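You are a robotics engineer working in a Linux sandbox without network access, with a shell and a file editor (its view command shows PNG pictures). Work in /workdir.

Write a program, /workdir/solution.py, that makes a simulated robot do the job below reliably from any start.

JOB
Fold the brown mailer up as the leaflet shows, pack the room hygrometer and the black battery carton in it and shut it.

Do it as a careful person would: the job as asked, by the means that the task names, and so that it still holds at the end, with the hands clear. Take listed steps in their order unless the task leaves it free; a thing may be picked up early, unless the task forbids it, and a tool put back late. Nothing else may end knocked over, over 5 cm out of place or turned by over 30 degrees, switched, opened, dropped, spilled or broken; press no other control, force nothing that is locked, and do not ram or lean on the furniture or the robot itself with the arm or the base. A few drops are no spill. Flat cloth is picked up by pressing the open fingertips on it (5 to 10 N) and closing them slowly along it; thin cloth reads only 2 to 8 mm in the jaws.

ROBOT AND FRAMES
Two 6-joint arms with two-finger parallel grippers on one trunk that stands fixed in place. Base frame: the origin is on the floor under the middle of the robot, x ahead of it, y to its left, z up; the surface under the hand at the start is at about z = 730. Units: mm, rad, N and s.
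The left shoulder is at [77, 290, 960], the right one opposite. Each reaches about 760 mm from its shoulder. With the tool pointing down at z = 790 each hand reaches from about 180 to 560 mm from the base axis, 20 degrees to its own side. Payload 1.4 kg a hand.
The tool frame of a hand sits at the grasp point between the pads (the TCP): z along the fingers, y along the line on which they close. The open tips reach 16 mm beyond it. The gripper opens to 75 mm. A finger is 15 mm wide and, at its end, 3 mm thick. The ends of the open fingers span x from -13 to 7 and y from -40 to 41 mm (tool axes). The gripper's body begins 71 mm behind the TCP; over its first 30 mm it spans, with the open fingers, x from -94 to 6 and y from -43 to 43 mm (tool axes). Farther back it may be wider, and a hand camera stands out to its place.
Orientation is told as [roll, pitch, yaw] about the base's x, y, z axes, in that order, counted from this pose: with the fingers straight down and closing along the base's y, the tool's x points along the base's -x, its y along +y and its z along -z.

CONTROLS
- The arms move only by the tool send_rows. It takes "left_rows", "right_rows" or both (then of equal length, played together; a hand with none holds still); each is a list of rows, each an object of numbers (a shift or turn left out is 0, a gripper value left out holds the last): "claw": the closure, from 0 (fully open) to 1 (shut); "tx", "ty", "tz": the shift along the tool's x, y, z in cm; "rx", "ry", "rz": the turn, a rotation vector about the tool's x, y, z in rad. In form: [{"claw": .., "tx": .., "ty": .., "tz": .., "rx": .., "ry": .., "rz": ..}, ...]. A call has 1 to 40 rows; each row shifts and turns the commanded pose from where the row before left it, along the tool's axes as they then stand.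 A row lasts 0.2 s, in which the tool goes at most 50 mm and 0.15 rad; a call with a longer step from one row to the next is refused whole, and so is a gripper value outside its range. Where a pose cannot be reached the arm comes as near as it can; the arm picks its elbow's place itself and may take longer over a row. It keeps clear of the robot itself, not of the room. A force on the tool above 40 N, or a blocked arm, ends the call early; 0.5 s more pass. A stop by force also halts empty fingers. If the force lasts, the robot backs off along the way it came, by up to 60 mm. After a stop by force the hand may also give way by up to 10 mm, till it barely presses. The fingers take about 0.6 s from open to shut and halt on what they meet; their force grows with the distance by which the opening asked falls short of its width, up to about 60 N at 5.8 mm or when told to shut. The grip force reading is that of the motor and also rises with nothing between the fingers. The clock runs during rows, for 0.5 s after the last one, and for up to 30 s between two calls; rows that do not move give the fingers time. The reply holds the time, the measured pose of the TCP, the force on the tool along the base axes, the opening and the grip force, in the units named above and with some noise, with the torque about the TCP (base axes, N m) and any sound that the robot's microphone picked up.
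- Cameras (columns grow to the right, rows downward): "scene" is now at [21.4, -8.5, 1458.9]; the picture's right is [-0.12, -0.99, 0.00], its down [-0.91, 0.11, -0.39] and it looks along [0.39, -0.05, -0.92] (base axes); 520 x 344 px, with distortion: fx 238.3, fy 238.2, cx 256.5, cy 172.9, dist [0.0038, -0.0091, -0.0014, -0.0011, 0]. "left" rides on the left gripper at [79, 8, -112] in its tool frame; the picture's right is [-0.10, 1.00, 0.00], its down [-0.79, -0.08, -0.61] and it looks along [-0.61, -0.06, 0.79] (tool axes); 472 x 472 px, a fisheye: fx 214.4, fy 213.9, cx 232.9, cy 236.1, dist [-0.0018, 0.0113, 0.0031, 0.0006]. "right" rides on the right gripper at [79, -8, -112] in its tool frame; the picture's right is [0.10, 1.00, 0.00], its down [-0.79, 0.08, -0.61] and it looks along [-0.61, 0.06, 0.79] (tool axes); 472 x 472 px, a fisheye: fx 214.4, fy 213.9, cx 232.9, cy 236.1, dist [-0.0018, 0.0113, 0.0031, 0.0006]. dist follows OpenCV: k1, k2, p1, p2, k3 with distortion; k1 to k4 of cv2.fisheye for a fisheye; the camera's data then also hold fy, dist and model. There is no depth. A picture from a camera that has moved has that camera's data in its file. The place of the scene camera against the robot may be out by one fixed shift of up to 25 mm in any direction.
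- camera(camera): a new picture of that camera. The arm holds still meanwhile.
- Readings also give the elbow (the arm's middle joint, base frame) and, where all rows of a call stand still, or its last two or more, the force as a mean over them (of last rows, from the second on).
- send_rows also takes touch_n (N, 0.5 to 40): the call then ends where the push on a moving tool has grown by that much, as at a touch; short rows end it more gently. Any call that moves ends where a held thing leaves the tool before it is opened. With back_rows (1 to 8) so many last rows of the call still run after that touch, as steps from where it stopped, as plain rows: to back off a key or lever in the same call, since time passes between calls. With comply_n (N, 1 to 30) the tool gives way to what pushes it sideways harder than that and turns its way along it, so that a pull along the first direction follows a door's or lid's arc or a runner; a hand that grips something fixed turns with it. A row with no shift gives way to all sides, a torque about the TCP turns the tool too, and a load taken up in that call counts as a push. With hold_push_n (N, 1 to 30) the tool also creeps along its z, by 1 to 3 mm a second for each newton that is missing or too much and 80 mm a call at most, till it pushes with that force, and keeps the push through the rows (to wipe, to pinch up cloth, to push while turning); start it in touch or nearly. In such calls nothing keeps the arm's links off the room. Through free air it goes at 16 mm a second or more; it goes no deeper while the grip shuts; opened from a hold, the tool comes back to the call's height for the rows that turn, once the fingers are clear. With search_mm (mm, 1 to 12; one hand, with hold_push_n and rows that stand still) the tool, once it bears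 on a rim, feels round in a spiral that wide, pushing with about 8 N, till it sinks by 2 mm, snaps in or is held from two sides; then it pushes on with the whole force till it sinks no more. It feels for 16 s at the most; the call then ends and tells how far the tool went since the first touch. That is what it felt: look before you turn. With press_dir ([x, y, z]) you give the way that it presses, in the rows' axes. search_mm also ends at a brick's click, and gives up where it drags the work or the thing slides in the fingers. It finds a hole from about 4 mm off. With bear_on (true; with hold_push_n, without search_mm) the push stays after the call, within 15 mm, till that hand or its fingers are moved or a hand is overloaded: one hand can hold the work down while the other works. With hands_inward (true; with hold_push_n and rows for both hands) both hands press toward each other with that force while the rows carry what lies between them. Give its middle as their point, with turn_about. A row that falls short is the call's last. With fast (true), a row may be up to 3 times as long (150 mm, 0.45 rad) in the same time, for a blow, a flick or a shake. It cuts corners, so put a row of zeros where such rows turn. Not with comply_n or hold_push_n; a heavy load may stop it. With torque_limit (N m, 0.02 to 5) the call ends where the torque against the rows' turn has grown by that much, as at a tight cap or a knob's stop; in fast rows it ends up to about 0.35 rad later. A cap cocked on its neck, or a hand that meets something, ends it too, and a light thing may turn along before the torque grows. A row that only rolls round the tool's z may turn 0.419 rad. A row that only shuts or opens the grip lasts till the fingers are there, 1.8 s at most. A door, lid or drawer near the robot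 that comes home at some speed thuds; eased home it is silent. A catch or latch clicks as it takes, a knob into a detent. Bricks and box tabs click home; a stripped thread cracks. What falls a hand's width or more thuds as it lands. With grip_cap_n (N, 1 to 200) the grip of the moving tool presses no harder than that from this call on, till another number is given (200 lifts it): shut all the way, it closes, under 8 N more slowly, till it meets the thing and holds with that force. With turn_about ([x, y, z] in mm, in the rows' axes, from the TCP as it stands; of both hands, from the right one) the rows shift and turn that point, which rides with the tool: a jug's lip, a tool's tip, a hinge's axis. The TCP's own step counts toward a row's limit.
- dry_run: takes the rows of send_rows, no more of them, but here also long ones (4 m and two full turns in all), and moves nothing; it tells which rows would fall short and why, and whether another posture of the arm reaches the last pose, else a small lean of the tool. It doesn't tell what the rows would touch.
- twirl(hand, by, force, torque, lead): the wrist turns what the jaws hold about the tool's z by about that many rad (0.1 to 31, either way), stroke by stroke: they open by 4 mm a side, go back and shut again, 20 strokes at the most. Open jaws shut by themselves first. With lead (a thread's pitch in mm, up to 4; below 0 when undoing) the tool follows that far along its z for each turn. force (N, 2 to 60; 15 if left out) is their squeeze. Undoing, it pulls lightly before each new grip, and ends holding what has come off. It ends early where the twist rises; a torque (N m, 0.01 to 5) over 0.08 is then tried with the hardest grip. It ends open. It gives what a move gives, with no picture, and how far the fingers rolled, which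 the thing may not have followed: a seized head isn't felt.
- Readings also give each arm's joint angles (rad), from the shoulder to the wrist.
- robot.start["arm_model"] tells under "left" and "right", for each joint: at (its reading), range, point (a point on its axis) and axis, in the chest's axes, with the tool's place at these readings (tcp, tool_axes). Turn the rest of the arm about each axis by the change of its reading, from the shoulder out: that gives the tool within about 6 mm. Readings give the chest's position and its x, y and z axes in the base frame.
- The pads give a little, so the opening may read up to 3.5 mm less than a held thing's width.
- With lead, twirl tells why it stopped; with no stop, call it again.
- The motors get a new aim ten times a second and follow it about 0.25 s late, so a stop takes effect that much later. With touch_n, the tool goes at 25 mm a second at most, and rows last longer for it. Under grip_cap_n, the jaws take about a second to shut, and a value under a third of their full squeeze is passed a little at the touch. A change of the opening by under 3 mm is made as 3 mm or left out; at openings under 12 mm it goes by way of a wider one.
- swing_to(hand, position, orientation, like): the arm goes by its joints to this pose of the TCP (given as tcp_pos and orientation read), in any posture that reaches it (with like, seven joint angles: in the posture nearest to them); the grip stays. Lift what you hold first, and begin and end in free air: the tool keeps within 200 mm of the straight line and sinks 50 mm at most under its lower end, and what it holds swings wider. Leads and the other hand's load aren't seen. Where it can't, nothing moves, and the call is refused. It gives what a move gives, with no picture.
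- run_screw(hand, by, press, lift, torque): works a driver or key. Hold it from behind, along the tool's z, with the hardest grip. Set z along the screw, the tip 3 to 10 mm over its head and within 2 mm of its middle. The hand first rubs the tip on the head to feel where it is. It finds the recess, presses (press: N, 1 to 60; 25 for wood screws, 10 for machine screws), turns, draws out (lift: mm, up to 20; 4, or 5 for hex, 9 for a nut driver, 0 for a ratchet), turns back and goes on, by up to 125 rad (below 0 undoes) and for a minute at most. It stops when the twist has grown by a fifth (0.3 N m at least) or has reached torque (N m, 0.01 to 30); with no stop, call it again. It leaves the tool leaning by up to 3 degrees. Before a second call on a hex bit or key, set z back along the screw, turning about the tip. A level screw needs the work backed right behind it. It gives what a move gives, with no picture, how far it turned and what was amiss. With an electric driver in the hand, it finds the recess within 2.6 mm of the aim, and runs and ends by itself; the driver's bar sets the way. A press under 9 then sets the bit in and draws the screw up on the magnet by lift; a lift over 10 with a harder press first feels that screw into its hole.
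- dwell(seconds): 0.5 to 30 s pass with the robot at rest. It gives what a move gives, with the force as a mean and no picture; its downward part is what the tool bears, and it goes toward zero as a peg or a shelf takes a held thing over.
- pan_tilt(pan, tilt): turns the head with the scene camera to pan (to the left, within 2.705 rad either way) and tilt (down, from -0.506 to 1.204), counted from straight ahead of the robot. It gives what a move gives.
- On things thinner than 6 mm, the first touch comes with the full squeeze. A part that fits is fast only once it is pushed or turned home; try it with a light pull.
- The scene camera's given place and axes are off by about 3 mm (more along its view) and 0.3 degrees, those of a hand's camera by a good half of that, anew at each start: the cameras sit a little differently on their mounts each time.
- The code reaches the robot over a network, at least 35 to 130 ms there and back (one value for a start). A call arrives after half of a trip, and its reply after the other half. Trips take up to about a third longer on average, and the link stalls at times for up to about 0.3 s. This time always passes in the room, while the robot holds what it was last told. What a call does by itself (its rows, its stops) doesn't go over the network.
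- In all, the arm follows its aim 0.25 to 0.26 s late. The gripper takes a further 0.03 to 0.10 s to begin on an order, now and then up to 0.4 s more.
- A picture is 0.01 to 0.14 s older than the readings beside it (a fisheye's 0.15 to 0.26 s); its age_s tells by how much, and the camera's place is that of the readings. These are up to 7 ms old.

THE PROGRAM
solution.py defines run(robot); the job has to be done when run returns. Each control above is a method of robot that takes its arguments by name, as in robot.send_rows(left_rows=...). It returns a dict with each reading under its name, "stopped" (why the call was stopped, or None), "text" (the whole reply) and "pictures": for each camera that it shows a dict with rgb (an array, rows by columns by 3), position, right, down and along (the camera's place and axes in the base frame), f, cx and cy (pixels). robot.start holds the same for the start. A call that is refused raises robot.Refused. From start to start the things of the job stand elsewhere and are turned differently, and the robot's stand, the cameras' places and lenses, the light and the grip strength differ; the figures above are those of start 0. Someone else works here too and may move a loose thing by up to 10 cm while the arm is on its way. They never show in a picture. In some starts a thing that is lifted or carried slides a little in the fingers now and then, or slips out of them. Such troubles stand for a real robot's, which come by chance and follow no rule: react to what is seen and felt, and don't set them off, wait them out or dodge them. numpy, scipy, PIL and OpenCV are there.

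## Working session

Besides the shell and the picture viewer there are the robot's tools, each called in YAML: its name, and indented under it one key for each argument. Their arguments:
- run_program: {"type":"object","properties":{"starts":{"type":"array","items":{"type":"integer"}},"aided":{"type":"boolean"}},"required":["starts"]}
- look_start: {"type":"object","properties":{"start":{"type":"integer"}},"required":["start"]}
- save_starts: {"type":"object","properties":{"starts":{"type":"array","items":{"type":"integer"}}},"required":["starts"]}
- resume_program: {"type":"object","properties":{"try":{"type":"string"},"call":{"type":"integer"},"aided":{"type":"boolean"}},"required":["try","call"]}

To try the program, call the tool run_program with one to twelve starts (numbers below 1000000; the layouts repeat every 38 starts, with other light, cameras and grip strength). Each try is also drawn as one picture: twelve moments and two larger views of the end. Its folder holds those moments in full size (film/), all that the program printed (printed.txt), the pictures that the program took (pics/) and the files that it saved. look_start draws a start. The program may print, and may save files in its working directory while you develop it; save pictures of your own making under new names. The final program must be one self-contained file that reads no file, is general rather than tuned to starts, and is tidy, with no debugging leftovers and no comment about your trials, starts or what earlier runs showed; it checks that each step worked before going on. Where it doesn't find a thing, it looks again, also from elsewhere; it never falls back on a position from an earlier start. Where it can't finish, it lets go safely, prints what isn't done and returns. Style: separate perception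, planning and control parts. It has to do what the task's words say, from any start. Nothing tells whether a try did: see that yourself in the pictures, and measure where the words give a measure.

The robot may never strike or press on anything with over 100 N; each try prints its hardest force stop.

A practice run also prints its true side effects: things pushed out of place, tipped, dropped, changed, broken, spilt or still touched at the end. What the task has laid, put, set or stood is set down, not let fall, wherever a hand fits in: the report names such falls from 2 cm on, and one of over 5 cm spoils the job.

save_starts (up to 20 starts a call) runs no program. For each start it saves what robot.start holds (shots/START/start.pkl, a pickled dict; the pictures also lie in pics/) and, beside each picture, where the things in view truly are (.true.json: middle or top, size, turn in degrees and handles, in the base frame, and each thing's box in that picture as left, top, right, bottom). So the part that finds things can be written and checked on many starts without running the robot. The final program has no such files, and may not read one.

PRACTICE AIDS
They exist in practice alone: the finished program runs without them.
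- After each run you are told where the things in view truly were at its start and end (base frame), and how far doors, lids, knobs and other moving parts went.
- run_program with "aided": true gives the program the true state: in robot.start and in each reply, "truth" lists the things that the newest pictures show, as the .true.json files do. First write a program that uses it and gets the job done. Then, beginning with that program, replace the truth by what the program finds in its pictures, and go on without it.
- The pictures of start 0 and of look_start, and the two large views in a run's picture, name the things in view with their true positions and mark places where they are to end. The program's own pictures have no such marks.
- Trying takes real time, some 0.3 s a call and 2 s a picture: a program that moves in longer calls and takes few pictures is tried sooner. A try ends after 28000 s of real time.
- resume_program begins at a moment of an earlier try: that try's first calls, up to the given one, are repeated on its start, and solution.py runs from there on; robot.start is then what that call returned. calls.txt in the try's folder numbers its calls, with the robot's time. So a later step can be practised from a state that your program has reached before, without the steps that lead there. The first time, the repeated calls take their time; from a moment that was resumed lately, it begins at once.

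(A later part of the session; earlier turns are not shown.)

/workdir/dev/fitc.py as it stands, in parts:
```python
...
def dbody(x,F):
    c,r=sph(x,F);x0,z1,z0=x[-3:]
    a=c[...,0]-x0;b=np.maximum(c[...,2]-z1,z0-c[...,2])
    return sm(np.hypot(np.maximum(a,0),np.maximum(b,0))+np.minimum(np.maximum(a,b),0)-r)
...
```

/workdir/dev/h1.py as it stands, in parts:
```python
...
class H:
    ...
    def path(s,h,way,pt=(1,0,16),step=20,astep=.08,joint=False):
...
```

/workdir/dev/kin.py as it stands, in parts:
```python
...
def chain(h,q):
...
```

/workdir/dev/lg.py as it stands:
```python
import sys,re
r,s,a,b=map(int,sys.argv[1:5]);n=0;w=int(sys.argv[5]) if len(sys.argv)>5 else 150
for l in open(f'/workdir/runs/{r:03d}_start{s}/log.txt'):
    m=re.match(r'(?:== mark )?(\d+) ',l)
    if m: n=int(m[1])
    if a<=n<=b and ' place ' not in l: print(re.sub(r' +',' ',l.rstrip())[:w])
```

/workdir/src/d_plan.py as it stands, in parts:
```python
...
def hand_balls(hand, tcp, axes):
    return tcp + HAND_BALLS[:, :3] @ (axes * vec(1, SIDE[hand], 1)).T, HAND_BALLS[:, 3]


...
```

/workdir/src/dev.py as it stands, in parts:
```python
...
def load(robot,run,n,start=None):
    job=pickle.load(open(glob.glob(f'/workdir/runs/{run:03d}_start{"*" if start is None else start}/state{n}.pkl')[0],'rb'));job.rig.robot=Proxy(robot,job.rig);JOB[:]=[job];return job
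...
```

View /workdir/runs/096_start29/fit046s.jpg

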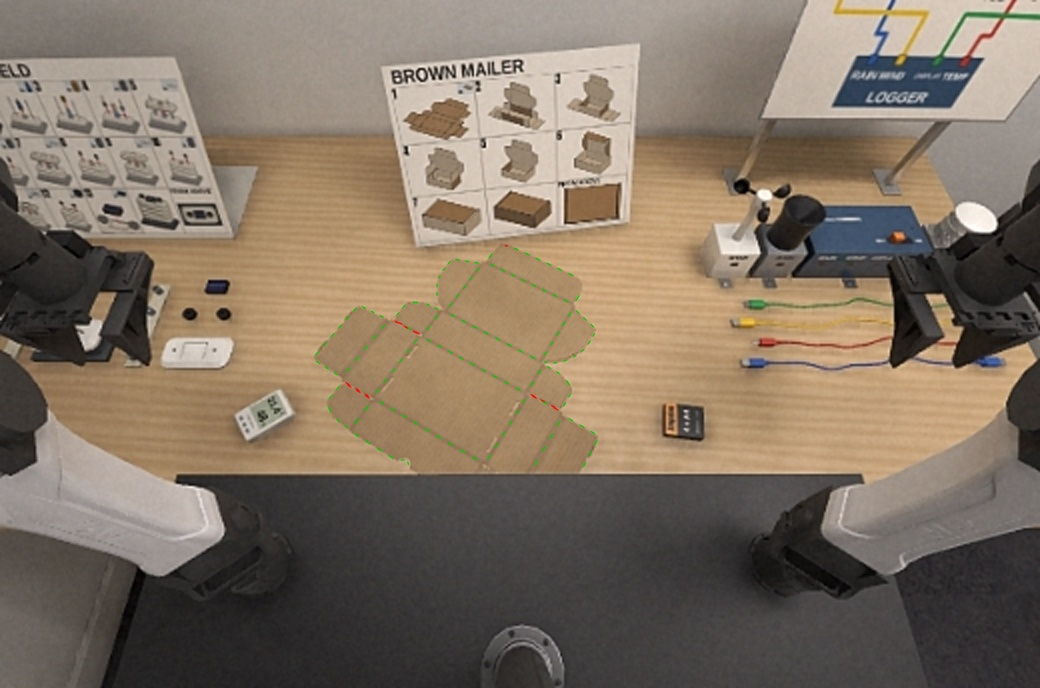

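```bash
cd /workdir; cat dev/coll.py; cat dev/fitc.py; cat > dev/t41.py <<'E'
import sys;sys.path.insert(0,'/workdir/src')
from dev import *
def joints(run,start):
    out=[]
    with open(f'/workdir/runs/{run:03d}_start{start}/joints.pkl','rb') as f:
        while 1:
            try: out.append(pickle.load(f))
            except EOFError: return out
def trunk(hand,q):
    centres, radii = hand_balls(hand, *chain(hand, q)[:2])
    ahead, past = centres[:, 0] - TRUNK_X, np.maximum(centres[:, 2] - TRUNK_Z[1], TRUNK_Z[0] - centres[:, 2])
    t=np.hypot(np.maximum(ahead, 0), np.maximum(past, 0)) + np.minimum(np.maximum(ahead, past), 0) - radii
    return t.min(),t.argmin(),centres[t.argmin()]
if __name__=='__main__':
  for start,n in ((29,40),(29,89),(12,30),(16,7),(16,26)):
    for r in joints(96,start):
        if r[0]==n: print(start,n,r[2],'wanted',*trunk(r[2],r[3]),'cmd',*trunk(r[2],r[9]),coll.dbody(r[2],r[9]),'meas',*trunk(r[2],r[6]),np.round(r[9]*100))
  for r in joints(96,24):
    if r[0] in(256,257,258,259,268,270,271): print(r[:3],np.round(r[3]*100),np.round((r[6]-r[3])*100),np.round((r[9]-r[3])*100))
E
python3 dev/t41.py; python3 dev/lg.py 96 24 250 267 200;  grep -n 'fold_wing:' runs/090_start24/log.txt | cut -c1-200
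```

```text
from kin import *
X=np.load('/workdir/dev/coll.npy');S=X[:-6].reshape(-1,4);E=X[-6:]
def sph(h,q):
    p,R,P,A=chain(h,q);R=R*np.array([1,SIDE[h],1])
    return np.r_[p+S[:,:3]@R.T,[P[3],(P[3]+P[4])/2,P[3]*.75+P[2]*.25,P[3]*.5+P[2]*.5]],np.r_[S[:,3],E[0],E[1],E[2],E[2]]
def dbody(h,q):
    c,r=sph(h,q);a=c[:,0]-E[3];b=np.maximum(c[:,2]-E[4],E[5]-c[:,2])
    return (np.hypot(np.maximum(a,0),np.maximum(b,0))+np.minimum(np.maximum(a,b),0)-r).min()
def darm(ql,qr):
    c,r=sph('left',ql);c2,r2=sph('right',qr)
    return (np.linalg.norm(c[:,None]-c2[None],axis=-1)-r[:,None]-r2).min()
import sys,pickle,re;sys.path.insert(0,'/workdir/dev')
from kin import *
from scipy.optimize import least_squares
np.set_printoptions(precision=0,suppress=True,linewidth=160)
O=pickle.load(open('dev/probe.pkl','rb'))
def frames(h,q):
    p,R,P,A=chain(h,q);return p,R*np.array([1,SIDE[h],1]),P
body=[];arm=[];free=[]
for o in O:
    m=re.search(r'row (\d): the arm would meet (the robot.s body|the other arm); short by ([\d.]+) mm',o['text'])
    a,b=o['a'],o['b'];d=(b[0]-a[0]);d/=np.linalg.norm(d)
    oth=frames('right',ik('right',*o['o']))
    if m and m[1]=='2':
        f=frames('left',ik('left',b[0]-d*float(m[3]),b[1]));(body if 'body' in m[2] else arm).append((f,oth))
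    elif 'short' not in o['text']: free.append((frames('left',ik('left',*b)),oth))
print(len(body),len(arm),len(free))
def st(L,i): return [np.array([l[i][k] for l in L]) for k in range(3)]
S0=np.array([[0,0,5,14],[-15,0,-15,18],[-35,0,-38,20],[-75,0,-58,20],[-8,0,-45,22]]+[[x,y,-86,20] for x in(-84,-44,-4) for y in(-32,0,32)]+[[x,0,z,17] for x in(68,92) for z in(-108,-130)]+[[20,0,-130,14],[45,0,-130,14]]+[[-44,0,z,36] for z in(-115,-140,-165,-190)]+[[-80,0,-166,25],[-10,0,-166,25]],float)
def sph(x,F):
    p,R,P=F;S=x[:S0.size].reshape(-1,4);e=x[S0.size:]
    c=p[:,None]+np.einsum('nij,kj->nki',R,S[:,:3])
    o=np.stack([P[:,3],(P[:,3]+P[:,4])/2,P[:,3]*.75+P[:,2]*.25,P[:,3]*.5+P[:,2]*.5],1)
    return np.concatenate([c,o],1),np.r_[S[:,3],e[0],e[1],e[2],e[2]]
def sm(d): m=d.min(1,keepdims=True);return m[:,0]-1.5*np.log(np.exp(-(d-m)/1.5).sum(1))
def dbody(x,F):
    c,r=sph(x,F);x0,z1,z0=x[-3:]
    a=c[...,0]-x0;b=np.maximum(c[...,2]-z1,z0-c[...,2])
    return sm(np.hypot(np.maximum(a,0),np.maximum(b,0))+np.minimum(np.maximum(a,b),0)-r)
def darm(x,F,G):
    c,r=sph(x,F);c2,r2=sph(x,G)
    return sm((np.linalg.norm(c[:,:,None]-c2[:,None],axis=-1)-r[:,None]-r2).reshape(len(c),-1))
B,A1,A2,F1,F2=st(body,0),st(arm,0),st(arm,1),st(free,0),st(free,1)
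x0=np.r_[S0.ravel(),42,42,42,145,835,790]
res=lambda x:np.r_[dbody(x,B),darm(x,A1,A2),np.minimum(dbody(x,F1),0),np.minimum(darm(x,F1,F2),0),(x-x0)*.35]
r=least_squares(res,x0,loss='soft_l1',f_scale=4,max_nfev=40);x=r.x
print(x[:S0.size].reshape(-1,4),x[S0.size:])
for v in (dbody(x,B),darm(x,A1,A2)): print(np.percentile(v,[2,10,25,50,75,90,98]))
np.save('dev/coll.npy',x)
29 40 left wanted 20.19010618523628 2 [168.7 188.3 879.7] cmd 18.406945529156676 2 [166.3 188.6 879.7] 18.49664997987491 meas 25.543521369471407 2 [174.5 186.1 880.9] [  35.    6.  266.   39.  129. -179.]
29 89 left wanted 21.506485060891904 2 [170.2 196.  879.9] cmd 19.671846691435633 2 [167.8 196.2 879.9] 19.737605423717877 meas 26.722541109255474 2 [175.  194.3 882.2] [  31.    6.  265.   41.  129. -184.]
12 30 right wanted 15.608787933502747 2 [ 163.4 -159.6  878.6] cmd 14.088392745383548 2 [ 160.9 -160.1  878.9] 14.259389516493961 meas 25.668468003565543 2 [ 174.9 -157.   880.5] [  50.    4.  266.   33.  133. -161.]
16 7 left wanted 278.62030631843055 5 [433.6 165.  825.5] cmd 270.6596223816408 5 [425.7 167.9 797.5] 270.3122006733208 meas 276.02717371931584 5 [431.  165.5 829.6] [ 31. 120. 107. 109. 149. -88.]
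16 7 right wanted 15.13726375682328 8 [157.6 -87.8 885.9] cmd 0.6481232556781169 8 [154.7 -96.2 870.4] 0.7869920006126794 meas 14.419955422546625 8 [156.  -88.  885.9] [ 84.  72. 196.  49. 142.  44.]
16 26 left wanted 269.49453878938306 5 [424.5 170.8 823.8] cmd 258.46262483934123 5 [413.5 172.4 798.1] 258.1148899627107 meas 268.38285066504903 5 [423.4 166.9 828.9] [ 31. 107. 131.  89. 147. -89.]
16 26 right wanted 8.283420493336934 8 [150.4 -93.9 881.4] cmd -6.6535243078184045 8 [ 145.7 -102.4  867.2] -6.388613290801377 meas 12.027611439089753 7 [ 158.  -122.5  857. ] [ 84.  68. 204.  41. 141.  45.]
(256, 'fold_wing:503', 'right') [   9.   50.  142.   98.   78. -103.] [ 0.  1.  1.  0.  1. -0.] [ 0.  2. -1. -1. -1. -1.]
(258, 'fold_wing:505', 'right') [ 21.  55. 155.  66.  81. -86.] [-0.  0.  0. -0. -1. -0.] [ 0.  2.  1. -1.  0.  1.]
(259, 'fold_wing:506', 'right') [ 70.  24. 214. -17. 191.  58.] [-2. -0. -0. -1. -0.  0.] [-2.  0. -4. -8.  4.  1.]
(268, 'fold_wing:503', 'left') [  -3.   86.   85.  152.   73. -123.] [ 0. -1.  2.  1.  1.  1.] [ 0.  2. -1.  1. -1. -1.]
(270, 'fold_wing:505', 'left') [   7.   84.  108.  120.   73. -108.] [-0. -0.  0. -1. -0. -0.] [ 0.  3. -0. -2. -1.  0.]
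(271, 'fold_wing:506', 'left') [ 46.  30. 211.  -7. 164.  43.] [-4. -1. -1.  2.  8. -3.] [ -2.  -1.  -6. -11.   3.   0.]
250 SPOT s carton 380,-16,172 off -6,2,y-4
== mark 250 fold_wings 390,34,-93 t460
251 fold_wings:142 l -439,-143,240 e0,-1,0 F1,-1,-1 g74 r 518,-96,237 e-1,-1,-3 F-2,-2,-1 g75 box3,8,1,y-0
252 hold_lid:492 l -145,70,246 e1,-4,-3 F1,-5,-2 g74 box3,8,1,y-0 CLEAR 158,571,1
253 LOOK l q0.86 c5 n50 tip -148,66,247 box1,5,1,y0 rbe~85(90) rfe~85(90)
254 hold_lid:493 l -71,76,176 e1,1,0 F-2,-1,5 g2/58 box1,12,1,y0 [ometer -38,2,13,y90] [carton 49,1,11,y-91]
255 hold_lid:495 l -73,75,174 e-1,1,-2 F0,-1,14 g2/58 box1,12,2,y0
== mark 255 fold_wing 393,32,-93 t472
256 fold_wing:503 r 184,93,192 e2,-2,-5 F0,-5,-1 g75 box1,12,2,y0
257 LOOK r q0.64 c5 n44 tip 185,88,193 box1,10,2,y-0 rbe~85(90) rfe~85(90)
258 fold_wing:505 r 133,95,146 e0,0,-1 F0,0,1 g0/45 box1,10,2,y-0
259 fold_wing:506 r 61,70,153 e4,8,3 F4,-6,0 g0/44 box4,13,2,y1 L=2 rw=172 [carton 52,4,12,y-90]
260 fold_wing:508 r 149,10,209 e-1,0,-1 F-1,1,-1 g75 box4,13,2,y1 rw=93
261 LOOK r q0.69 c6 n65 s39,24 tip 147,-3,208 box3,5,2,y-1 rbe~85(90) rfe~85(90) rw~94(93)
262 let_go:24 l -128,71,230 e0,2,-2 F1,-5,-2 g75 box2,5,1,y-1
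263 fold_wings:148 l -447,-141,240 e-1,1,1 F-1,2,1 g75 box2,5,1,y-1
264 hold_lid:492 r 147,71,245 e1,-1,-5 F0,-4,-1 g75 box2,5,1,y-1 [spacer -571,68,13,y1]
265 LOOK r q0.79 c2 n43 tip 147,70,245 box1,4,1,y-1 rbe~85(90) rfe~85(90)
266 hold_lid:493 r 71,68,174 e-1,0,-2 F1,-2,2 g2/58 box3,4,1,y1 rw=83 [ometer -33,-12,13,y95]
267 hold_lid:495 r 72,67,170 e0,-2,-6 F2,1,13 g2/57 box3,4,2,y1
== mark 267 fold_wing 404,30,-91 t503
385:345 fold_wing:516 r 183,91,195 e0,-1,-3 F-1,-5,-1 g75 box5,7,2,y-0   
387:347 fold_wing:518 r 133,92,149 e0,0,0 F1,0,1 g0/45 box5,5,2,y-0   
388:348 fold_wing:519 r 61,65,153 e5,6,4 F4,-6,0 g0/44 box7,9,2,y2 rw=172 [ometer -32,-4,13,y94] [carton 56,4,12,y-177]  
389:349 fold_wing:521 r 149,11,211 e-1,1,1 F0,0,-2 g75 box7,8,2,y1 rw=94  
398:357 fold_wing:516 l -184,86,195 e-1,-5,-3 F2,-6,-2 g75 box3,4,2,y1  CLEAR 162,199,1 
400:359 fold_wing:518 l -133,92,149 e1,2,1 F-1,4,1 g0/45 box3,3,2,y1   
401:360 fold_wing:519 l -49,73,176 e7,16,28 r4,-3,0 F0,-6,1 g0/45 box-1,9,2,y-3 lw=172 [ometer -40,-2,13,y89]  
402:361 fold_wing:521 l -149,11,211 e1,1,1 F1,0,0 g75 box0,8,2,y-2 lw=94  
```

```bash
cd /workdir; grep -n 'mark\|place' runs/096_start12/log.txt | cut -c1-140 | sed -n 1,60p
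```

```text
1:== mark 0 survey 0,0,0 t0
4:== mark 3 raise_front 277,-91,-64 t3
5:   raise_front:56 place 340,60,-100 cost 2+6 here 277,-91,-64 30+200 edge 117
6:   raise_front:56 place 320,-120,-65 cost 0+10 here 277,-91,-64 7+90 edge 117
7:   better_plac:20 place 320,-120,-65 cost 0+10 here 277,-91,-64 7+90 edge 117
17:   better_plac:20 place 320,-100,-65 cost 0+15 here 306,-119,-67 10+75 edge 117
26:   better_plac:20 place 320,-100,-65 cost 0+12 here 304,-112,-66 7+71 edge 117
35:   better_plac:20 place 320,-100,-65 cost 0+16 here 317,-96,-63 0+21 edge 117
37:== mark 29   pinch_front 317,-96,-63 t65
52:== mark 42 raise_front 319,-95,-63 t93
53:   raise_front:56 place 400,40,-45 cost 0+5 here 319,-95,-63 0+151 edge 117
54:   raise_front:56 place 320,-100,-65 cost 0+17 here 319,-95,-63 0+19 edge 117
55:   better_plac:20 place 400,40,-45 cost 0+5 here 319,-95,-63 0+151 edge 117
64:   better_plac:20 place 400,60,-50 cost 4+0 here 405,39,-46 7+0 edge 117
66:== mark 51   pinch_front 405,39,-46 t122
80:   better_plac:20 place 400,60,-50 cost 5+0 here 407,39,-47 7+0 edge 117
82:== mark 65   pinch_front 407,39,-47 t149
98:== mark 80 set_front 407,36,-47 t178
99:   better_plac:20 place 400,60,-50 cost 5+0 here 407,36,-47 7+0 edge 117
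101:== mark 81   press_front 407,36,-47 t182
108:== mark 87 first_ears 403,35,-47 t195
115:   better_plac:20 place 320,20,-90 cost 0+4 here 405,35,-47 7+408 edge 117
119:   better_plac:20 place 320,20,-90 cost 0+4 here 325,23,-89 2+4 edge 117
144:   better_plac:20 place 320,20,-90 cost 0+0 here 327,26,-89 3+0 edge 117
147:== mark 122 second_ears 324,23,-89 t269
154:   better_plac:20 place 320,20,-90 cost 0+0 here 323,26,-89 1+0 edge 117
172:   better_plac:20 place 320,20,-90 cost 0+0 here 323,27,-89 1+0 edge 117
175:== mark 147 first_wall 323,28,-88 t322
188:   better_plac:20 place 350,20,-90 cost 0+0 here 325,22,-89 0+32 edge 117
191:   better_plac:20 place 350,20,-90 cost 0+0 here 348,20,-90 0+0 edge 117
194:== mark 163   clamp_ears 348,20,-90 t358
230:== mark 195 first_wall 344,22,-92 t427
238:== mark 202   clamp_ears 343,22,-92 t440
277:== mark 237 first_wall 343,17,-89 t511
285:== mark 244   clamp_ears 344,17,-89 t526
324:== mark 279 first_wall 346,19,-88 t598
332:== mark 286   clamp_ears 345,19,-88 t613
```

```bash
cd /workdir; for r in runs/090_start{16,24,27} runs/082_start*; do echo $r; grep 'hold_lid\|fold_wing:\|let_go.*[lr]w=\|hold_wing' $r/log.txt | grep '[lr]w=' | cut -c1-150 | head -9; done; python3 dev/lg.py 96 12 147 195 200
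```

```text
runs/090_start16
346 fold_wing:519 r 61,66,155 e4,6,6 F2,-6,0 g0/43 box4,8,3,y2,t1 rw=172 [ometer -32,-4,14,y91,t1] [carton 53,1,13,y-90,t1]  
347 fold_wing:521 r 151,4,209 e1,-6,-1 F-1,0,-2 g75 box4,7,2,y2 rw=93  
358 fold_wing:519 l -60,65,156 e-3,6,7 F-2,-6,-1 g0/44 box-1,6,2,y-2 lw=172 [ometer -39,-4,13,y87]  
359 fold_wing:521 l -151,10,211 e-1,0,1 F1,1,-2 g75 box0,4,2,y-0 lw=94  
365 hold_wing:532 l -93,43,111 e0,0,-2 F0,-3,1 g2/58 box5,2,2,y0 lw=92  
366 hold_wing:534 l -107,42,109 e0,-3,-4 F2,3,4 g2/58 box4,3,1,y1 lw=65 [carton 52,-6,11,y-91]  
runs/090_start24
348 fold_wing:519 r 61,65,153 e5,6,4 F4,-6,0 g0/44 box7,9,2,y2 rw=172 [ometer -32,-4,13,y94] [carton 56,4,12,y-177]  
349 fold_wing:521 r 149,11,211 e-1,1,1 F0,0,-2 g75 box7,8,2,y1 rw=94  
355 hold_lid:506 r 72,69,174 e0,-1,-2 F1,0,1 g2/58 box3,4,1,y1 rw=90  
360 fold_wing:519 l -49,73,176 e7,16,28 r4,-3,0 F0,-6,1 g0/45 box-1,9,2,y-3 lw=172 [ometer -40,-2,13,y89]  
361 fold_wing:521 l -149,11,211 e1,1,1 F1,0,0 g75 box0,8,2,y-2 lw=94  
368 hold_wing:534 l -110,43,110 e-3,-2,-3 F1,-2,5 g2/58 box2,5,2,y0 L=2 lw=68  
406 hold_wing:531 l -97,-29,119 e-1,0,0 F-2,-1,2 g75 box10,-40,1,y-3 L=9 lw=128 [ometer -30,-49,13,y90] [carton 60,-47,11,y180]  
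408 hold_wing:532 l -91,19,87 e6,1,0 F0,-2,2 g1/58 box1,-19,2,y-9 B=89 L=6 lw=97 [ometer -39,-26,13,y84] [carton 52,-32,12,y174]  
409 hold_wing:534 l -109,16,83 e-2,-4,-5 F1,1,2 g1/58 box1,-19,1,y-9 lw=74  
runs/090_start27
267 fold_wing:519 r 59,63,156 e2,5,7 F2,-5,0 g0/41 box3,7,2,y2 rw=172 [ometer -32,-4,13,y-90] [carton 51,0,12,y-87]  
268 fold_wing:521 r 151,8,209 e1,-2,-1 F-1,0,-2 g75 box2,5,2,y2 rw=94  
279 fold_wing:519 l -55,66,160 e2,8,10 F-2,-5,0 g0/41 box-3,5,2,y-3 lw=172 [ometer -39,-2,13,y-95] [carton 43,-7,12,y-93]  
280 fold_wing:521 l -150,10,211 e0,0,1 F0,-1,-1 g75 box-3,4,2,y-2 lw=93  
287 hold_wing:534 l -108,44,113 e0,-2,0 F2,0,3 g2/59 box1,1,1,y0 lw=66  
runs/082_start16
301 let_go:24 l -97,-18,80 e-1,5,0 F0,3,-2 g75 box-3,3,2,y-3 lbe=90 rw=-2  
runs/082_start2
233 fold_wing:499 r 58,69,157 e2,7,8 F2,-5,0 g0/41 box3,10,2,y2 rw=172 [ometer -43,2,13,y93] [carton 42,2,12,y92]  
234 fold_wing:501 r 151,11,211 e1,1,1 F0,0,0 g75 box2,9,2,y1 rw=93  
245 fold_wing:499 l -62,65,156 e-5,7,7 F-4,-7,0 g0/41 box-4,4,2,y-2 lw=172 [ometer -49,-2,13,y89]  
246 fold_wing:501 l -151,10,211 e-1,0,1 F1,-1,-2 g75 box-3,2,2,y-1 lw=93  
252 hold_wing:510 l -98,47,111 e1,0,-2 F-2,-2,1 g2/53 box-4,-1,2,y-0 lw=90  
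308 let_go:24 l -100,-11,137 e-2,-1,-2 F1,2,-2 g75 box-4,1,1,y1 L=1 lw=88 [ometer -49,-7,13,y92]  
runs/082_start24
runs/082_start27
147 LOOK r q0.54 c1 n109 s40,39,40 tip 72,-77,100 box2,6,2,y-1 F~78(79) rfe~94(86)
== mark 147 first_wall 323,28,-88 t322
148 first_wall:92 l -451,-39,241 e1,-1,1 F0,0,-2 g75 box2,6,2,y-1
149 hold_back_e:263 r 107,89,83 e2,-1,-1 F3,-6,0 g75 box2,6,2,y-1
150 LOOK r q0.57 c2 n126 tip 104,91,83 box0,6,2,y-0 rfe~94(86)
151 hold_back_e:265 r 103,93,43 e-2,2,0 F3,-6,2 g10 box0,6,2,y-0
152 grip:17 r 103,93,43 e-2,2,0 F2,-4,1 g2/60 box2,5,2,y-0 rbe=93
153 hold_back_e:268 r 103,94,41 e-2,3,-2 F-3,7,12 g2/60 box2,5,2,y-0
154 turn_back:283 r 103,47,48 e-2,-2,2 F-1,-1,10 g2/60 box3,4,1,y-0 B=48
155 hold_back_e:263 l -106,48,89 e1,-2,0 F-1,-3,0 g75 box3,4,1,y-0
156 LOOK l q0.60 c2 n114 tip -111,46,89 box-1,2,1,y-0 rfe~94(86)
157 hold_back_e:265 l -106,51,48 e-1,1,1 F-1,-3,0 g10 box-1,2,1,y-0
158 grip:17 l -103,52,48 e2,2,1 F-2,-3,0 g2/60 box-2,2,2,y-1 lbe=93
159 hold_back_e:268 l -103,53,47 e2,2,0 F0,0,11 g2/60 box-2,2,1,y-1
160 carry:121 l -101,78,47 e0,0,0 F0,-2,10 g2/60 r 102,66,47 e-3,-4,0 F0,-3,13 g2/60 box1,24,2,y-1
161 LOOK l q0.57 c1 n87 tip -104,53,48 box-2,1,2,y-0 rfe~94(86)
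162 let_go:24 r 95,7,102 e-2,1,0 F-1,3,-1 g75 box-2,1,2,y-1 rbe=89
163 turn_back:283 l -103,29,37 e2,-1,2 F0,1,8 g2/60 box-2,1,1,y-1 B=78
== mark 163 clamp_ears 348,20,-90 t358
164 look_along:295 r 162,-22,118 e1,-2,-2 F0,-4,-1 g75 box-2,1,1,y-1
165 LOOK r q0.57 c1 n86 tip 163,-16,118 box0,5,1,y-1 rfe~94(86)
166 match_back:306 l -100,38,36 e3,3,0 F-2,-3,9 g2/60 box0,7,1,y-2
167 LOOK r q0.55 c2 n89 tip 163,-14,119 box-1,7,1,y-1 B~77(77) rfe~94(86)
168 clamp_ears:315 r 107,-35,96 e2,-2,-1 F3,-3,0 g75 box-1,7,1,y-1
169 LOOK r q0.61 c4 n104 tip 108,-33,95 box-1,7,1,y-1 rfe~94(86)
170 clamp_ears:317 r 105,0,18 e0,0,0 F2,-2,1 g30 box-1,7,1,y-1
171 clamp_ears:318 r 104,1,18 e-1,1,0 F1,-2,2 g2/23 box-1,7,2,y-1 rfe=90
172 clamp_ears:320 r 103,-1,7 e-1,-2,0 F1,-2,9 g2/24 l -99,30,30 e4,3,1 F0,1,5 g2/60 box-1,7,1,y-1 B=88 F=87 rbe=91
173 grip:16 r 103,-1,7 e-1,-2,0 F0,-2,10 g2/24 box-1,7,1,y-1
174 grip:17 r 103,-1,7 e-1,-2,0 F1,-2,10 g2/24 box-1,7,1,y-1
175 grip:14 r 105,-3,5 e1,-4,-3 F0,-1,7 g12 box-1,7,1,y-1 F=80 rbe=89
176 grip:17 r 103,-2,5 e-1,-3,-2 F0,-1,8 g2/60 box-1,7,1,y-1 rbe=92 rfe=92
177 clamp_ears:325 r 102,-3,4 e-1,-4,-3 F-1,-1,11 g2/60 box-1,7,1,y-1
178 let_go:24 l -102,-10,88 e-2,1,0 F1,2,-1 g75 box-1,7,1,y-1 lbe=88
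179 look_along:295 l -161,-21,118 e-1,-1,0 F0,-3,0 g75 box-1,7,1,y-1
180 LOOK l q0.62 c3 n66 s36,14,7,38 tip -159,-26,118 box0,5,1,y-0
!! Trouble in rolling one side wall: the walls slipped in the grip ['first_wall:101', 'clamp_ears:331']
181 let_go:24 l -187,-25,172 e0,-1,0 F0,1,-2 g75 box0,5,1,y-0
182 rise:40 l -187,-24,193 e0,0,1 F0,1,-1 g75 box0,5,1,y-0
183 <lambda>:43 l -455,-89,239 e2,-1,-1 F3,-2,-2 g75 box0,5,1,y-0
184 <lambda>:43 l -454,-93,228 e3,-4,-12 r-2,1,3 F0,0,1 g75 box0,5,1,y-0
185 let_go:24 r 103,-20,62 e-1,2,-1 F0,1,-1 g75 box0,1,2,y-0 B=40 rbe=89
186 rise:40 r 103,-21,109 e0,0,-1 F0,0,-2 g75 box0,1,2,y-0
187 <lambda>:43 r 505,-62,239 e1,-1,-2 F-2,-2,-2 g75 box0,1,2,y-0 [spacer -533,154,13,y2]
188 <lambda>:43 r 502,-60,228 e-2,1,-12 F0,0,1 g75 box0,1,2,y-0
189 LOOK s q0.49 c1 n142 at 341,23,-92 box1,6,2,y-0 B~78(40) ro~1(-0) rt~0(0) ri~1(0) lo~1(-0) lt~1(1) li~1(0)
190 overlook:62 l -109,-45,208 e0,-1,-2 F0,0,1 g75 box1,6,2,y-0
191 LOOK l q0.65 c2 n119 s33,37,69,72,72 tip -112,-47,209 box-1,4,2,y-0 B~39(40) rt~1(0) ri~1(0) lt~2(1) li~1(0)
191 LOOK l q0.65 c1 n119 s74,74,67,46,59 tip -112,-47,209 box-2,4,2,y-0 rt~1(0) ri~1(0) lo~-1(-0) lt~3(1) li~1(0)
192 take_stock:80 l -458,-88,238 e-1,-2,-1 F2,-2,-1 g75 box-2,4,2,y-0 [spacer -533,114,13,y2]
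193 overlook:62 r 110,-40,209 e-1,0,-1 F2,-4,-1 g75 box-2,4,2,y-0 [spacer -530,26,13,y2]
194 LOOK r q0.62 c3 n119 s64,53,60,64,63 tip 112,-42,209 box-1,3,2,y-0 B~39(40) rt~1(0) ri~0(0) lt~3(1) li~1(0)
194 LOOK r q0.62 c2 n117 s64,64,53,35,40 tip 112,-42,209 box-1,3,2,y-0 ro~-3(-0) rt~3(0) ri~2(0) lt~2(1) li~1(0)
195 take_stock:80 r 503,-63,238 e0,-3,-1 F-1,-2,-2 g75 box-1,3,2,y-0 [spacer -532,114,13,y2]
== mark 195 first_wall 344,22,-92 t427
```

```bash
cd /workdir; for r in runs/096_start{12,24} runs/090_start{16,24,27} runs/082_start{16,24,27}; do echo $r; grep -A9 'clamp_ears:3[0-9]* [lr].* g[0-9]*/[0-9]* ' $r/log.txt | grep 'clamp_ears\|grip:' | sed -E 's/^([0-9]+) ([a-z_]+:[0-9]+) ([lr]) [^ ]+ e[^ ]+( r[-0-9,]+)? F[^ ]+ (g[0-9/]+).*/\1:\2:\3:\5/' | tr '\n' ' ' | cut -c1-900; echo; done; grep -n 'grip_cap' runs/096_start12/calls.txt | sed -n 20,40p | cut -c1-200
```

```text
runs/096_start12
171:clamp_ears:318:r:g2/23 172:clamp_ears:320:r:g2/24 173:grip:16:r:g2/24 174:grip:17:r:g2/24 175:grip:14:r:g12 176:grip:17:r:g2/60 177:clamp_ears:325:r:g2/60 !! Trouble in rolling one side wall: the walls slipped in the grip ['first_wall:101', 'clamp_ears:331'] 212:clamp_ears:318:l:g2/13 213:clamp_ears:320:l:g3/14 214:clamp_ears:323:l:g3/15 215:clamp_ears:323:l:g3/15 216:clamp_ears:323:l:g4/15 217:grip:16:l:g3/24 218:grip:17:l:g3/60 219:clamp_ears:325:l:g3/60 !! Trouble in rolling one side wall: the walls slipped in the grip ['first_wall:101', 'clamp_ears:331'] 254:clamp_ears:318:l:g2/34 255:clamp_ears:320:l:g2/34 256:clamp_ears:323:l:g2/35 257:clamp_ears:323:l:g3/13 258:clamp_ears:323:l:g3/12 259:grip:16:l:g3/23 260:grip:17:l:g3/60 261:clamp_ears:325:l:g3/60 !! Trouble in rolling one side wall: the walls slipped in the grip ['first_wall:101', 'clamp_ears:331'] 296:clamp_ears:318:l:g2/2

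runs/096_start24
141:clamp_ears:318:r:g2/11 142:clamp_ears:320:r:g3/12 143:grip:16:r:g2/24 144:grip:17:r:g2/58 145:clamp_ears:325:r:g2/58 

runs/090_start16
169:clamp_ears:331:l:g3/27 170:clamp_ears:333:l:g3/28 171:grip:16:l:g3/27 172:grip:17:l:g3/27 173:grip:14:l:g12 174:grip:17:l:g2/58 175:clamp_ears:338:l:g2/58 !! Trouble in rolling one side wall: the walls slipped in the grip ['first_wall:101', 'clamp_ears:344'] 210:clamp_ears:331:r:g3/8 211:clamp_ears:333:r:g3/9 212:grip:16:r:g3/24 213:grip:17:r:g2/58 214:clamp_ears:338:r:g2/58 

runs/090_start24
197:clamp_ears:331:r:g2/12 198:clamp_ears:333:r:g3/13 199:grip:16:r:g2/24 200:grip:17:r:g2/58 201:clamp_ears:338:r:g2/58 

runs/090_start27
148:clamp_ears:331:l:g3/13 149:clamp_ears:333:l:g3/13 150:grip:16:l:g2/25 151:grip:17:l:g2/59 152:clamp_ears:338:l:g2/59 

runs/082_start16
157:clamp_ears:328:l:g3/58 158:clamp_ears:330:l:g3/14 159:grip:16:l:g3/23 160:grip:17:l:g2/58 161:clamp_ears:335:l:g2/58 225:clamp_ears:327:r:g25/31 !! Trouble in rolling one side wall: stopped in row 7 (right hand): the arm was blocked; the commanded pose is now the measured one ['first_wall:94', 'clamp_ears:327', 'trim:184', 'move:178'] 255:clamp_ears:328:r:g3/26 256:clamp_ears:330:r:g3/25 257:clamp_ears:333:r:g3/25 258:clamp_ears:333:r:g3/26 259:clamp_ears:333:r:g3/25 260:grip:16:r:g3/25 261:grip:17:r:g3/25 262:grip:14:r:g12 263:grip:17:r:g2/58 264:clamp_ears:335:r:g2/58 !! Trouble in rolling one side wall: the walls slipped in the grip ['first_wall:94', 'clamp_ears:340'] 295:clamp_ears:328:r:g3/14 296:clamp_ears:330:r:g3/14 297:clamp_ears:333:r:g3/14 298:grip:16:r:g3/25 299:grip:17:r:g2/58 300:clamp_ears:335:r:g2/58 !! Trouble in rolling one side wall: the walls slipped in the grip [

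runs/082_start24

runs/082_start27
118:clamp_ears:328:l:g2/59 119:clamp_ears:330:l:g3/15 120:clamp_ears:333:l:g3/15 121:grip:16:l:g2/23 122:grip:17:l:g2/59 123:clamp_ears:335:l:g2/59 
```

```bash
cd /workdir; python3 dev/lg.py 96 12 196 223 200; python3 dev/lg.py 96 12 244 264 200 | grep -v 'look_al';  python3 dev/lg.py 96 24 126 150 200
```

```text
196 first_wall:92 l -457,-87,239 e-1,-1,-1 F1,0,-1 g75 box-1,3,2,y-0
197 hold_back_e:263 r 104,55,87 e-2,-3,-4 F3,-4,0 g75 box-1,3,2,y-0
198 LOOK r q0.64 c2 n126 tip 105,56,86 box0,4,2,y-0 rt~3(0) ri~1(0) lt~2(1) li~1(0)
199 hold_back_e:265 r 106,59,51 e1,0,1 F2,-3,1 g10 box0,4,2,y-0
200 grip:17 r 105,59,51 e0,0,1 F2,-4,0 g2/59 box6,0,2,y2 rbe=94
201 hold_back_e:268 r 105,60,48 e0,2,-1 F1,-1,10 g2/60 box6,0,2,y2
202 turn_back:283 r 103,27,35 e-2,-1,3 F1,-2,11 g2/60 box5,1,1,y2 B=79 rbe=96
== mark 202 clamp_ears 343,22,-92 t440
203 look_along:295 l -161,-19,119 e-1,1,-1 F-1,-2,0 g75 box5,1,1,y2
204 LOOK l q0.62 c1 n82 tip -165,-12,118 box1,5,1,y1 rbe~90(96) rt~3(0) ri~1(0) lt~2(1) li~0(-0)
205 match_back:306 r 97,40,36 e-4,6,1 F3,-2,8 g2/60 box1,8,1,y4 B=76 rbe=98
206 LOOK l q0.62 c8 n80 tip -167,-9,119 box0,6,1,y3 B~77(76) rbe~92(98) rt~3(0) ri~1(0) lt~3(1) li~-2(-0)
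207 match_back:306 r 97,38,38 e-4,6,1 F1,-3,10 g2/60 box0,6,2,y3 B=74
208 LOOK l q0.61 c3 n87 tip -167,-9,119 box-1,6,2,y2 B~74(74) rbe~94(98) rt~3(0) ri~2(0) lt~3(1) li~-2(-0)
209 clamp_ears:315 l -106,-34,96 e-1,-1,-1 F-1,0,2 g75 box-1,6,2,y2
210 LOOK l q0.64 c9 n96 tip -108,-33,96 box-1,5,2,y2 rt~3(0) ri~-0(0) lt~3(1) li~-2(-0)
211 clamp_ears:317 l -104,1,21 e1,1,1 F-1,-2,2 g30 box-1,5,2,y2
212 clamp_ears:318 l -104,1,21 e1,1,1 F-1,-1,2 g2/13 box-1,5,1,y2
213 clamp_ears:320 l -89,0,17 e16,-1,10 r1,-3,-2 F2,-6,18 g3/14 r 97,28,34 e-3,6,7 F0,1,10 g2/60 box0,5,1,y-0 B=80 lbe=101 lfe=108 rbe=96
214 clamp_ears:323 l -89,3,16 e15,2,8 F3,-9,19 g3/15 box-1,7,1,y-1
215 clamp_ears:323 l -90,3,15 e14,2,8 F5,-9,23 g3/15 box-1,7,1,y-1 F=82
216 clamp_ears:323 l -91,3,14 e13,2,6 F7,-11,28 g4/15 box-1,7,1,y-1
217 grip:16 l -91,3,14 e13,2,7 F7,-11,27 g3/24 box-1,7,1,y-1
218 grip:17 l -91,3,14 e13,2,6 F7,-11,28 g3/60 box-1,7,1,y-1
219 clamp_ears:325 l -92,1,11 e12,0,4 F6,-11,28 g3/60 box-1,7,1,y-1
220 let_go:24 r 95,-15,86 e0,2,1 F-2,2,0 g75 box-2,8,1,y-1 rbe=89
221 look_along:295 r 160,-22,118 e1,-1,-2 F0,-3,0 g75 box-2,8,1,y-1
222 LOOK r q0.52 c3 n77 s16,23,1,14 tip 161,-22,118 box-2,8,1,y-1 F~86(82) rbe~96(89) rt~3(0) ri~-2(0) lbe~90(101) lfe~91(107) lt~3(1) li~-2(-0)
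!! Trouble in rolling one side wall: the walls slipped in the grip ['first_wall:101', 'clamp_ears:331']
223 let_go:24 r 190,-23,172 e1,-2,-1 F-1,0,-2 g75 box-2,8,1,y-1 lfe=106
244 turn_back:283 r 102,28,30 e-3,2,0 F0,0,8 g2/60 box3,4,1,y1 B=84
== mark 244 clamp_ears 344,17,-89 t526
246 LOOK l q0.57 c2 n75 tip -165,-17,119 box1,7,1,y1 rbe~91(95) rt~6(0) ri~-2(0) lfe~91(74) lt~3(1) li~-2(-0)
247 match_back:306 r 99,41,33 e-4,7,-2 F1,-1,8 g2/60 box0,10,1,y3 B=78 rbe=96
248 LOOK l q0.58 c3 n83 tip -165,-15,118 box0,9,1,y2 B~78(78) rt~6(0) ri~-2(0) lfe~91(74) lt~3(1) li~-2(-0)
249 match_back:306 r 99,41,34 e-4,7,-2 F1,-2,7 g2/60 box0,9,1,y2 B=75
250 LOOK l q0.58 c2 n85 tip -165,-15,119 box0,9,1,y2 B~75(75) rt~6(0) ri~-2(0) lfe~91(74) lt~3(1) li~-3(-0)
251 clamp_ears:315 l -105,-33,96 e-1,-1,-1 F0,1,1 g75 box0,9,1,y2
252 LOOK l q0.64 c8 n101 tip -107,-34,96 box0,8,1,y1 rt~6(0) ri~-4(0) lfe~91(74) lt~3(1) li~-2(-0)
253 clamp_ears:317 l -105,-1,19 e0,-1,-1 F-1,-2,1 g30 box0,8,1,y1 lfe=78
254 clamp_ears:318 l -104,1,19 e1,1,0 F1,0,0 g2/34 box0,8,2,y1 lfe=91
255 clamp_ears:320 l -103,2,18 e1,1,11 F-2,-6,20 g2/34 r 100,32,34 e-3,8,6 F-1,3,9 g2/60 box1,7,1,y-1 B=77
256 clamp_ears:323 l -101,2,17 e3,1,10 F-3,-10,27 g2/35 box1,7,1,y-1 lbe=90 lfe=94
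257 clamp_ears:323 l -87,6,5 e17,5,-1 r1,-3,-1 F-1,-1,5 g3/13 box1,7,1,y0 F=90 lbe=105 lfe=105 ['stopped in row 3 (left hand): the force on the tool passed i']
258 clamp_ears:323 l -89,5,4 e15,4,-3 r1,-3,-1 F1,-3,20 g3/12 r 99,32,33 e-3,8,5 F-1,2,8 g2/60 box1,7,1,y0
259 grip:16 l -89,5,4 e15,4,-3 r1,-3,-1 F0,-5,20 g3/23 box1,7,1,y0
260 grip:17 l -89,5,4 e15,4,-3 r1,-3,-1 F1,-5,20 g3/60 box1,7,1,y0
261 clamp_ears:325 l -89,5,3 e15,4,-3 r0,-3,-1 F0,-3,24 g3/60 box1,7,1,y0
262 let_go:24 r 96,-12,87 e-2,3,0 F-2,1,-1 g75 box1,7,1,y0 rbe=89
264 LOOK r q0.51 c3 n76 s8,22,-11,1 tip 158,-22,119 box1,6,1,y0 rbe~95(89) rt~6(0) ri~-5(0) lbe~90(105) lfe~91(105) lt~3(1) li~-2(-0)
!! Trouble in rolling one side wall: the walls slipped in the grip ['first_wall:101', 'clamp_ears:331']
126 turn_back:283 r 105,44,45 e0,-6,-2 F-2,-1,8 g2/58 box11,5,1,y-0 B=47
127 hold_back_e:263 l -104,51,88 e2,0,-1 F-2,-5,0 g75 box12,4,1,y-0
128 LOOK l q0.53 c6 n100 tip -115,43,87 box1,-4,1,y-0
129 hold_back_e:265 l -109,51,47 e-4,-1,0 F-3,-5,1 g10 box1,-4,1,y-0 lbe=86
130 grip:17 l -104,51,47 e1,-1,0 F-2,-3,0 g2/58 box-1,-4,1,y-0 lbe=93
131 hold_back_e:268 l -104,51,46 e1,0,-1 F0,-1,11 g2/58 box-1,-4,1,y-0
132 let_go:24 r 92,-10,93 e0,1,1 F-2,3,-2 g75 box-1,-4,2,y-0 rbe=84
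133 turn_back:283 l -105,25,36 e0,-3,4 F-1,-1,10 g2/58 box-1,-4,1,y-0 B=79
== mark 133 clamp_ears 403,32,-90 t257
134 look_along:295 r 160,-20,119 e0,-2,-1 F1,-3,-1 g75 box-1,-4,1,y-1
135 LOOK r q0.63 c2 n95 tip 164,-12,119 box2,2,1,y-1
136 match_back:306 l -100,39,35 e3,4,2 F-2,-4,10 g2/58 box3,6,1,y-3 lbe=96
137 LOOK r q0.62 c5 n92 tip 164,-10,119 box3,5,1,y-2 B~78(79) lbe~91(96)
138 clamp_ears:315 r 103,-30,98 e-2,3,2 F2,-1,1 g75 box3,5,1,y-2
139 LOOK r q0.65 c12 n107 tip 108,-27,99 box4,4,1,y-1
140 clamp_ears:317 r 107,-5,15 e2,-5,-2 F2,-2,1 g30 box4,4,1,y-1
141 clamp_ears:318 r 104,0,17 e-1,0,0 F1,-3,2 g2/11 box4,4,2,y-1 rbe=92 rfe=92
142 clamp_ears:320 r 104,-3,7 e0,-3,0 F0,-2,9 g3/12 l -99,28,31 e3,4,4 F-1,0,7 g2/58 box4,4,1,y-1 B=88 F=87
143 grip:16 r 104,-3,7 e0,-3,0 F0,-2,10 g2/24 box4,4,1,y-1
144 grip:17 r 104,-3,7 e0,-3,0 F1,-2,10 g2/58 box4,4,1,y-1
145 clamp_ears:325 r 104,-4,6 e0,-4,-1 F-1,-1,13 g2/58 box4,4,1,y-1
146 let_go:24 l -100,-13,85 e-2,2,0 F1,3,-1 g75 box4,4,1,y-1 lbe=91
147 look_along:295 l -160,-22,120 e-1,-2,-1 F0,-3,0 g75 box4,4,1,y-1
148 LOOK l q0.66 c2 n69 s49,19,12,45 tip -159,-25,120 box4,3,1,y-1 rbe~85(92) rfe~84(91)
== mark 148 roll_wall 401,36,-92 t284
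149 reach_under:218 l -262,-5,55 e-1,2,0 F0,-2,1 g75 box4,3,1,y-1
150 LOOK l q0.58 c2 n66 tip -261,-8,54 box5,2,1,y-0 rbe~85(92) rfe~84(91)
```

```bash
cd /workdir; python3 - <<'E'
import cv2,numpy as np
ims=[cv2.imread(f'runs/096_start12/fit{n}.jpg') for n in ('210l','222r','252l','264r')]
cv2.imwrite('view/a.jpg',cv2.resize(np.vstack([np.hstack(ims[:2]),np.hstack(ims[2:])]),None,fx=.85,fy=.85))
E
cat >> dev/t41.py <<'E'
  for r in joints(96,12):
    if r[0] in(172,211,212,213,214,215,216,255,256,257): print(r[:3],np.round(r[3]*100),np.round((r[6]-r[3])*100),np.round((r[9]-r[3])*100))
E
python3 dev/t41.py | tail -13
```

```text
(172, 'clamp_ears:320', 'right') [ 74.  53. 214.  15. 186.  67.] [-0. -0.  0. -0. -2. -1.] [-0.  4.  2.  0. -2. -1.]
(172, 'clamp_ears:320', 'left') [ 61.  45. 231.  -8. 189.  47.] [-1. -0.  1. -3. -3.  2.] [-0.  2.  3.  3. -1.  2.]
(211, 'clamp_ears:317', 'left') [ 61.  42. 226.  16. 176.  54.] [ 1.  0. -0.  0.  1.  0.] [ 0.  2. -1. -1. -0. -1.]
(212, 'clamp_ears:318', 'left') [ 61.  42. 226.  16. 176.  54.] [ 0. -0. -0. -0.  0.  0.] [-0.  2. -0. -1. -1. -1.]
(213, 'clamp_ears:320', 'left') [ 61.  47. 226.  11. 176.  54.] [ 2. -3.  0. -1. -4. -0.] [-0.  4.  3.  0. -1. -1.]
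(213, 'clamp_ears:320', 'right') [ 78.  51. 220.  -1. 206.  68.] [-1. -2. -0. -1. -0.  1.] [-0.  2.  3.  4. -2.  1.]
(214, 'clamp_ears:323', 'left') [ 61.  47. 226.  11. 176.  54.] [ 2. -2. -1. -0. -3. -0.] [-2.  6.  1.  3.  4. -0.]
(215, 'clamp_ears:323', 'left') [ 61.  47. 226.  11. 176.  54.] [ 1. -2. -1. -0. -3.  0.] [-3.  8.  3.  3.  6. -0.]
(216, 'clamp_ears:323', 'left') [ 61.  47. 226.  11. 176.  54.] [ 1. -2. -1. -1. -3. -0.] [-4.  9.  4.  4.  8. -1.]
(255, 'clamp_ears:320', 'left') [ 62.  48. 226.  10. 177.  57.] [ 0. -4. -0.  3.  0.  0.] [-0.  3.  2.  0. -1. -1.]
(255, 'clamp_ears:320', 'right') [ 75.  50. 220.  -3. 201.  61.] [-1. -1. -1. -1. -1.  1.] [-0.  2.  3.  3. -2.  2.]
(256, 'clamp_ears:323', 'left') [ 62.  48. 226.  10. 177.  57.] [ 1. -3. -0.  2. -0. -1.] [-0.  6.  3. -2. -1. -1.]
(257, 'clamp_ears:323', 'left') [ 62.  48. 226.  10. 177.  57.] [ 1.  2. -1. -6. -4.  1.] [-1.  9.  3. -4. -1.  2.]
```

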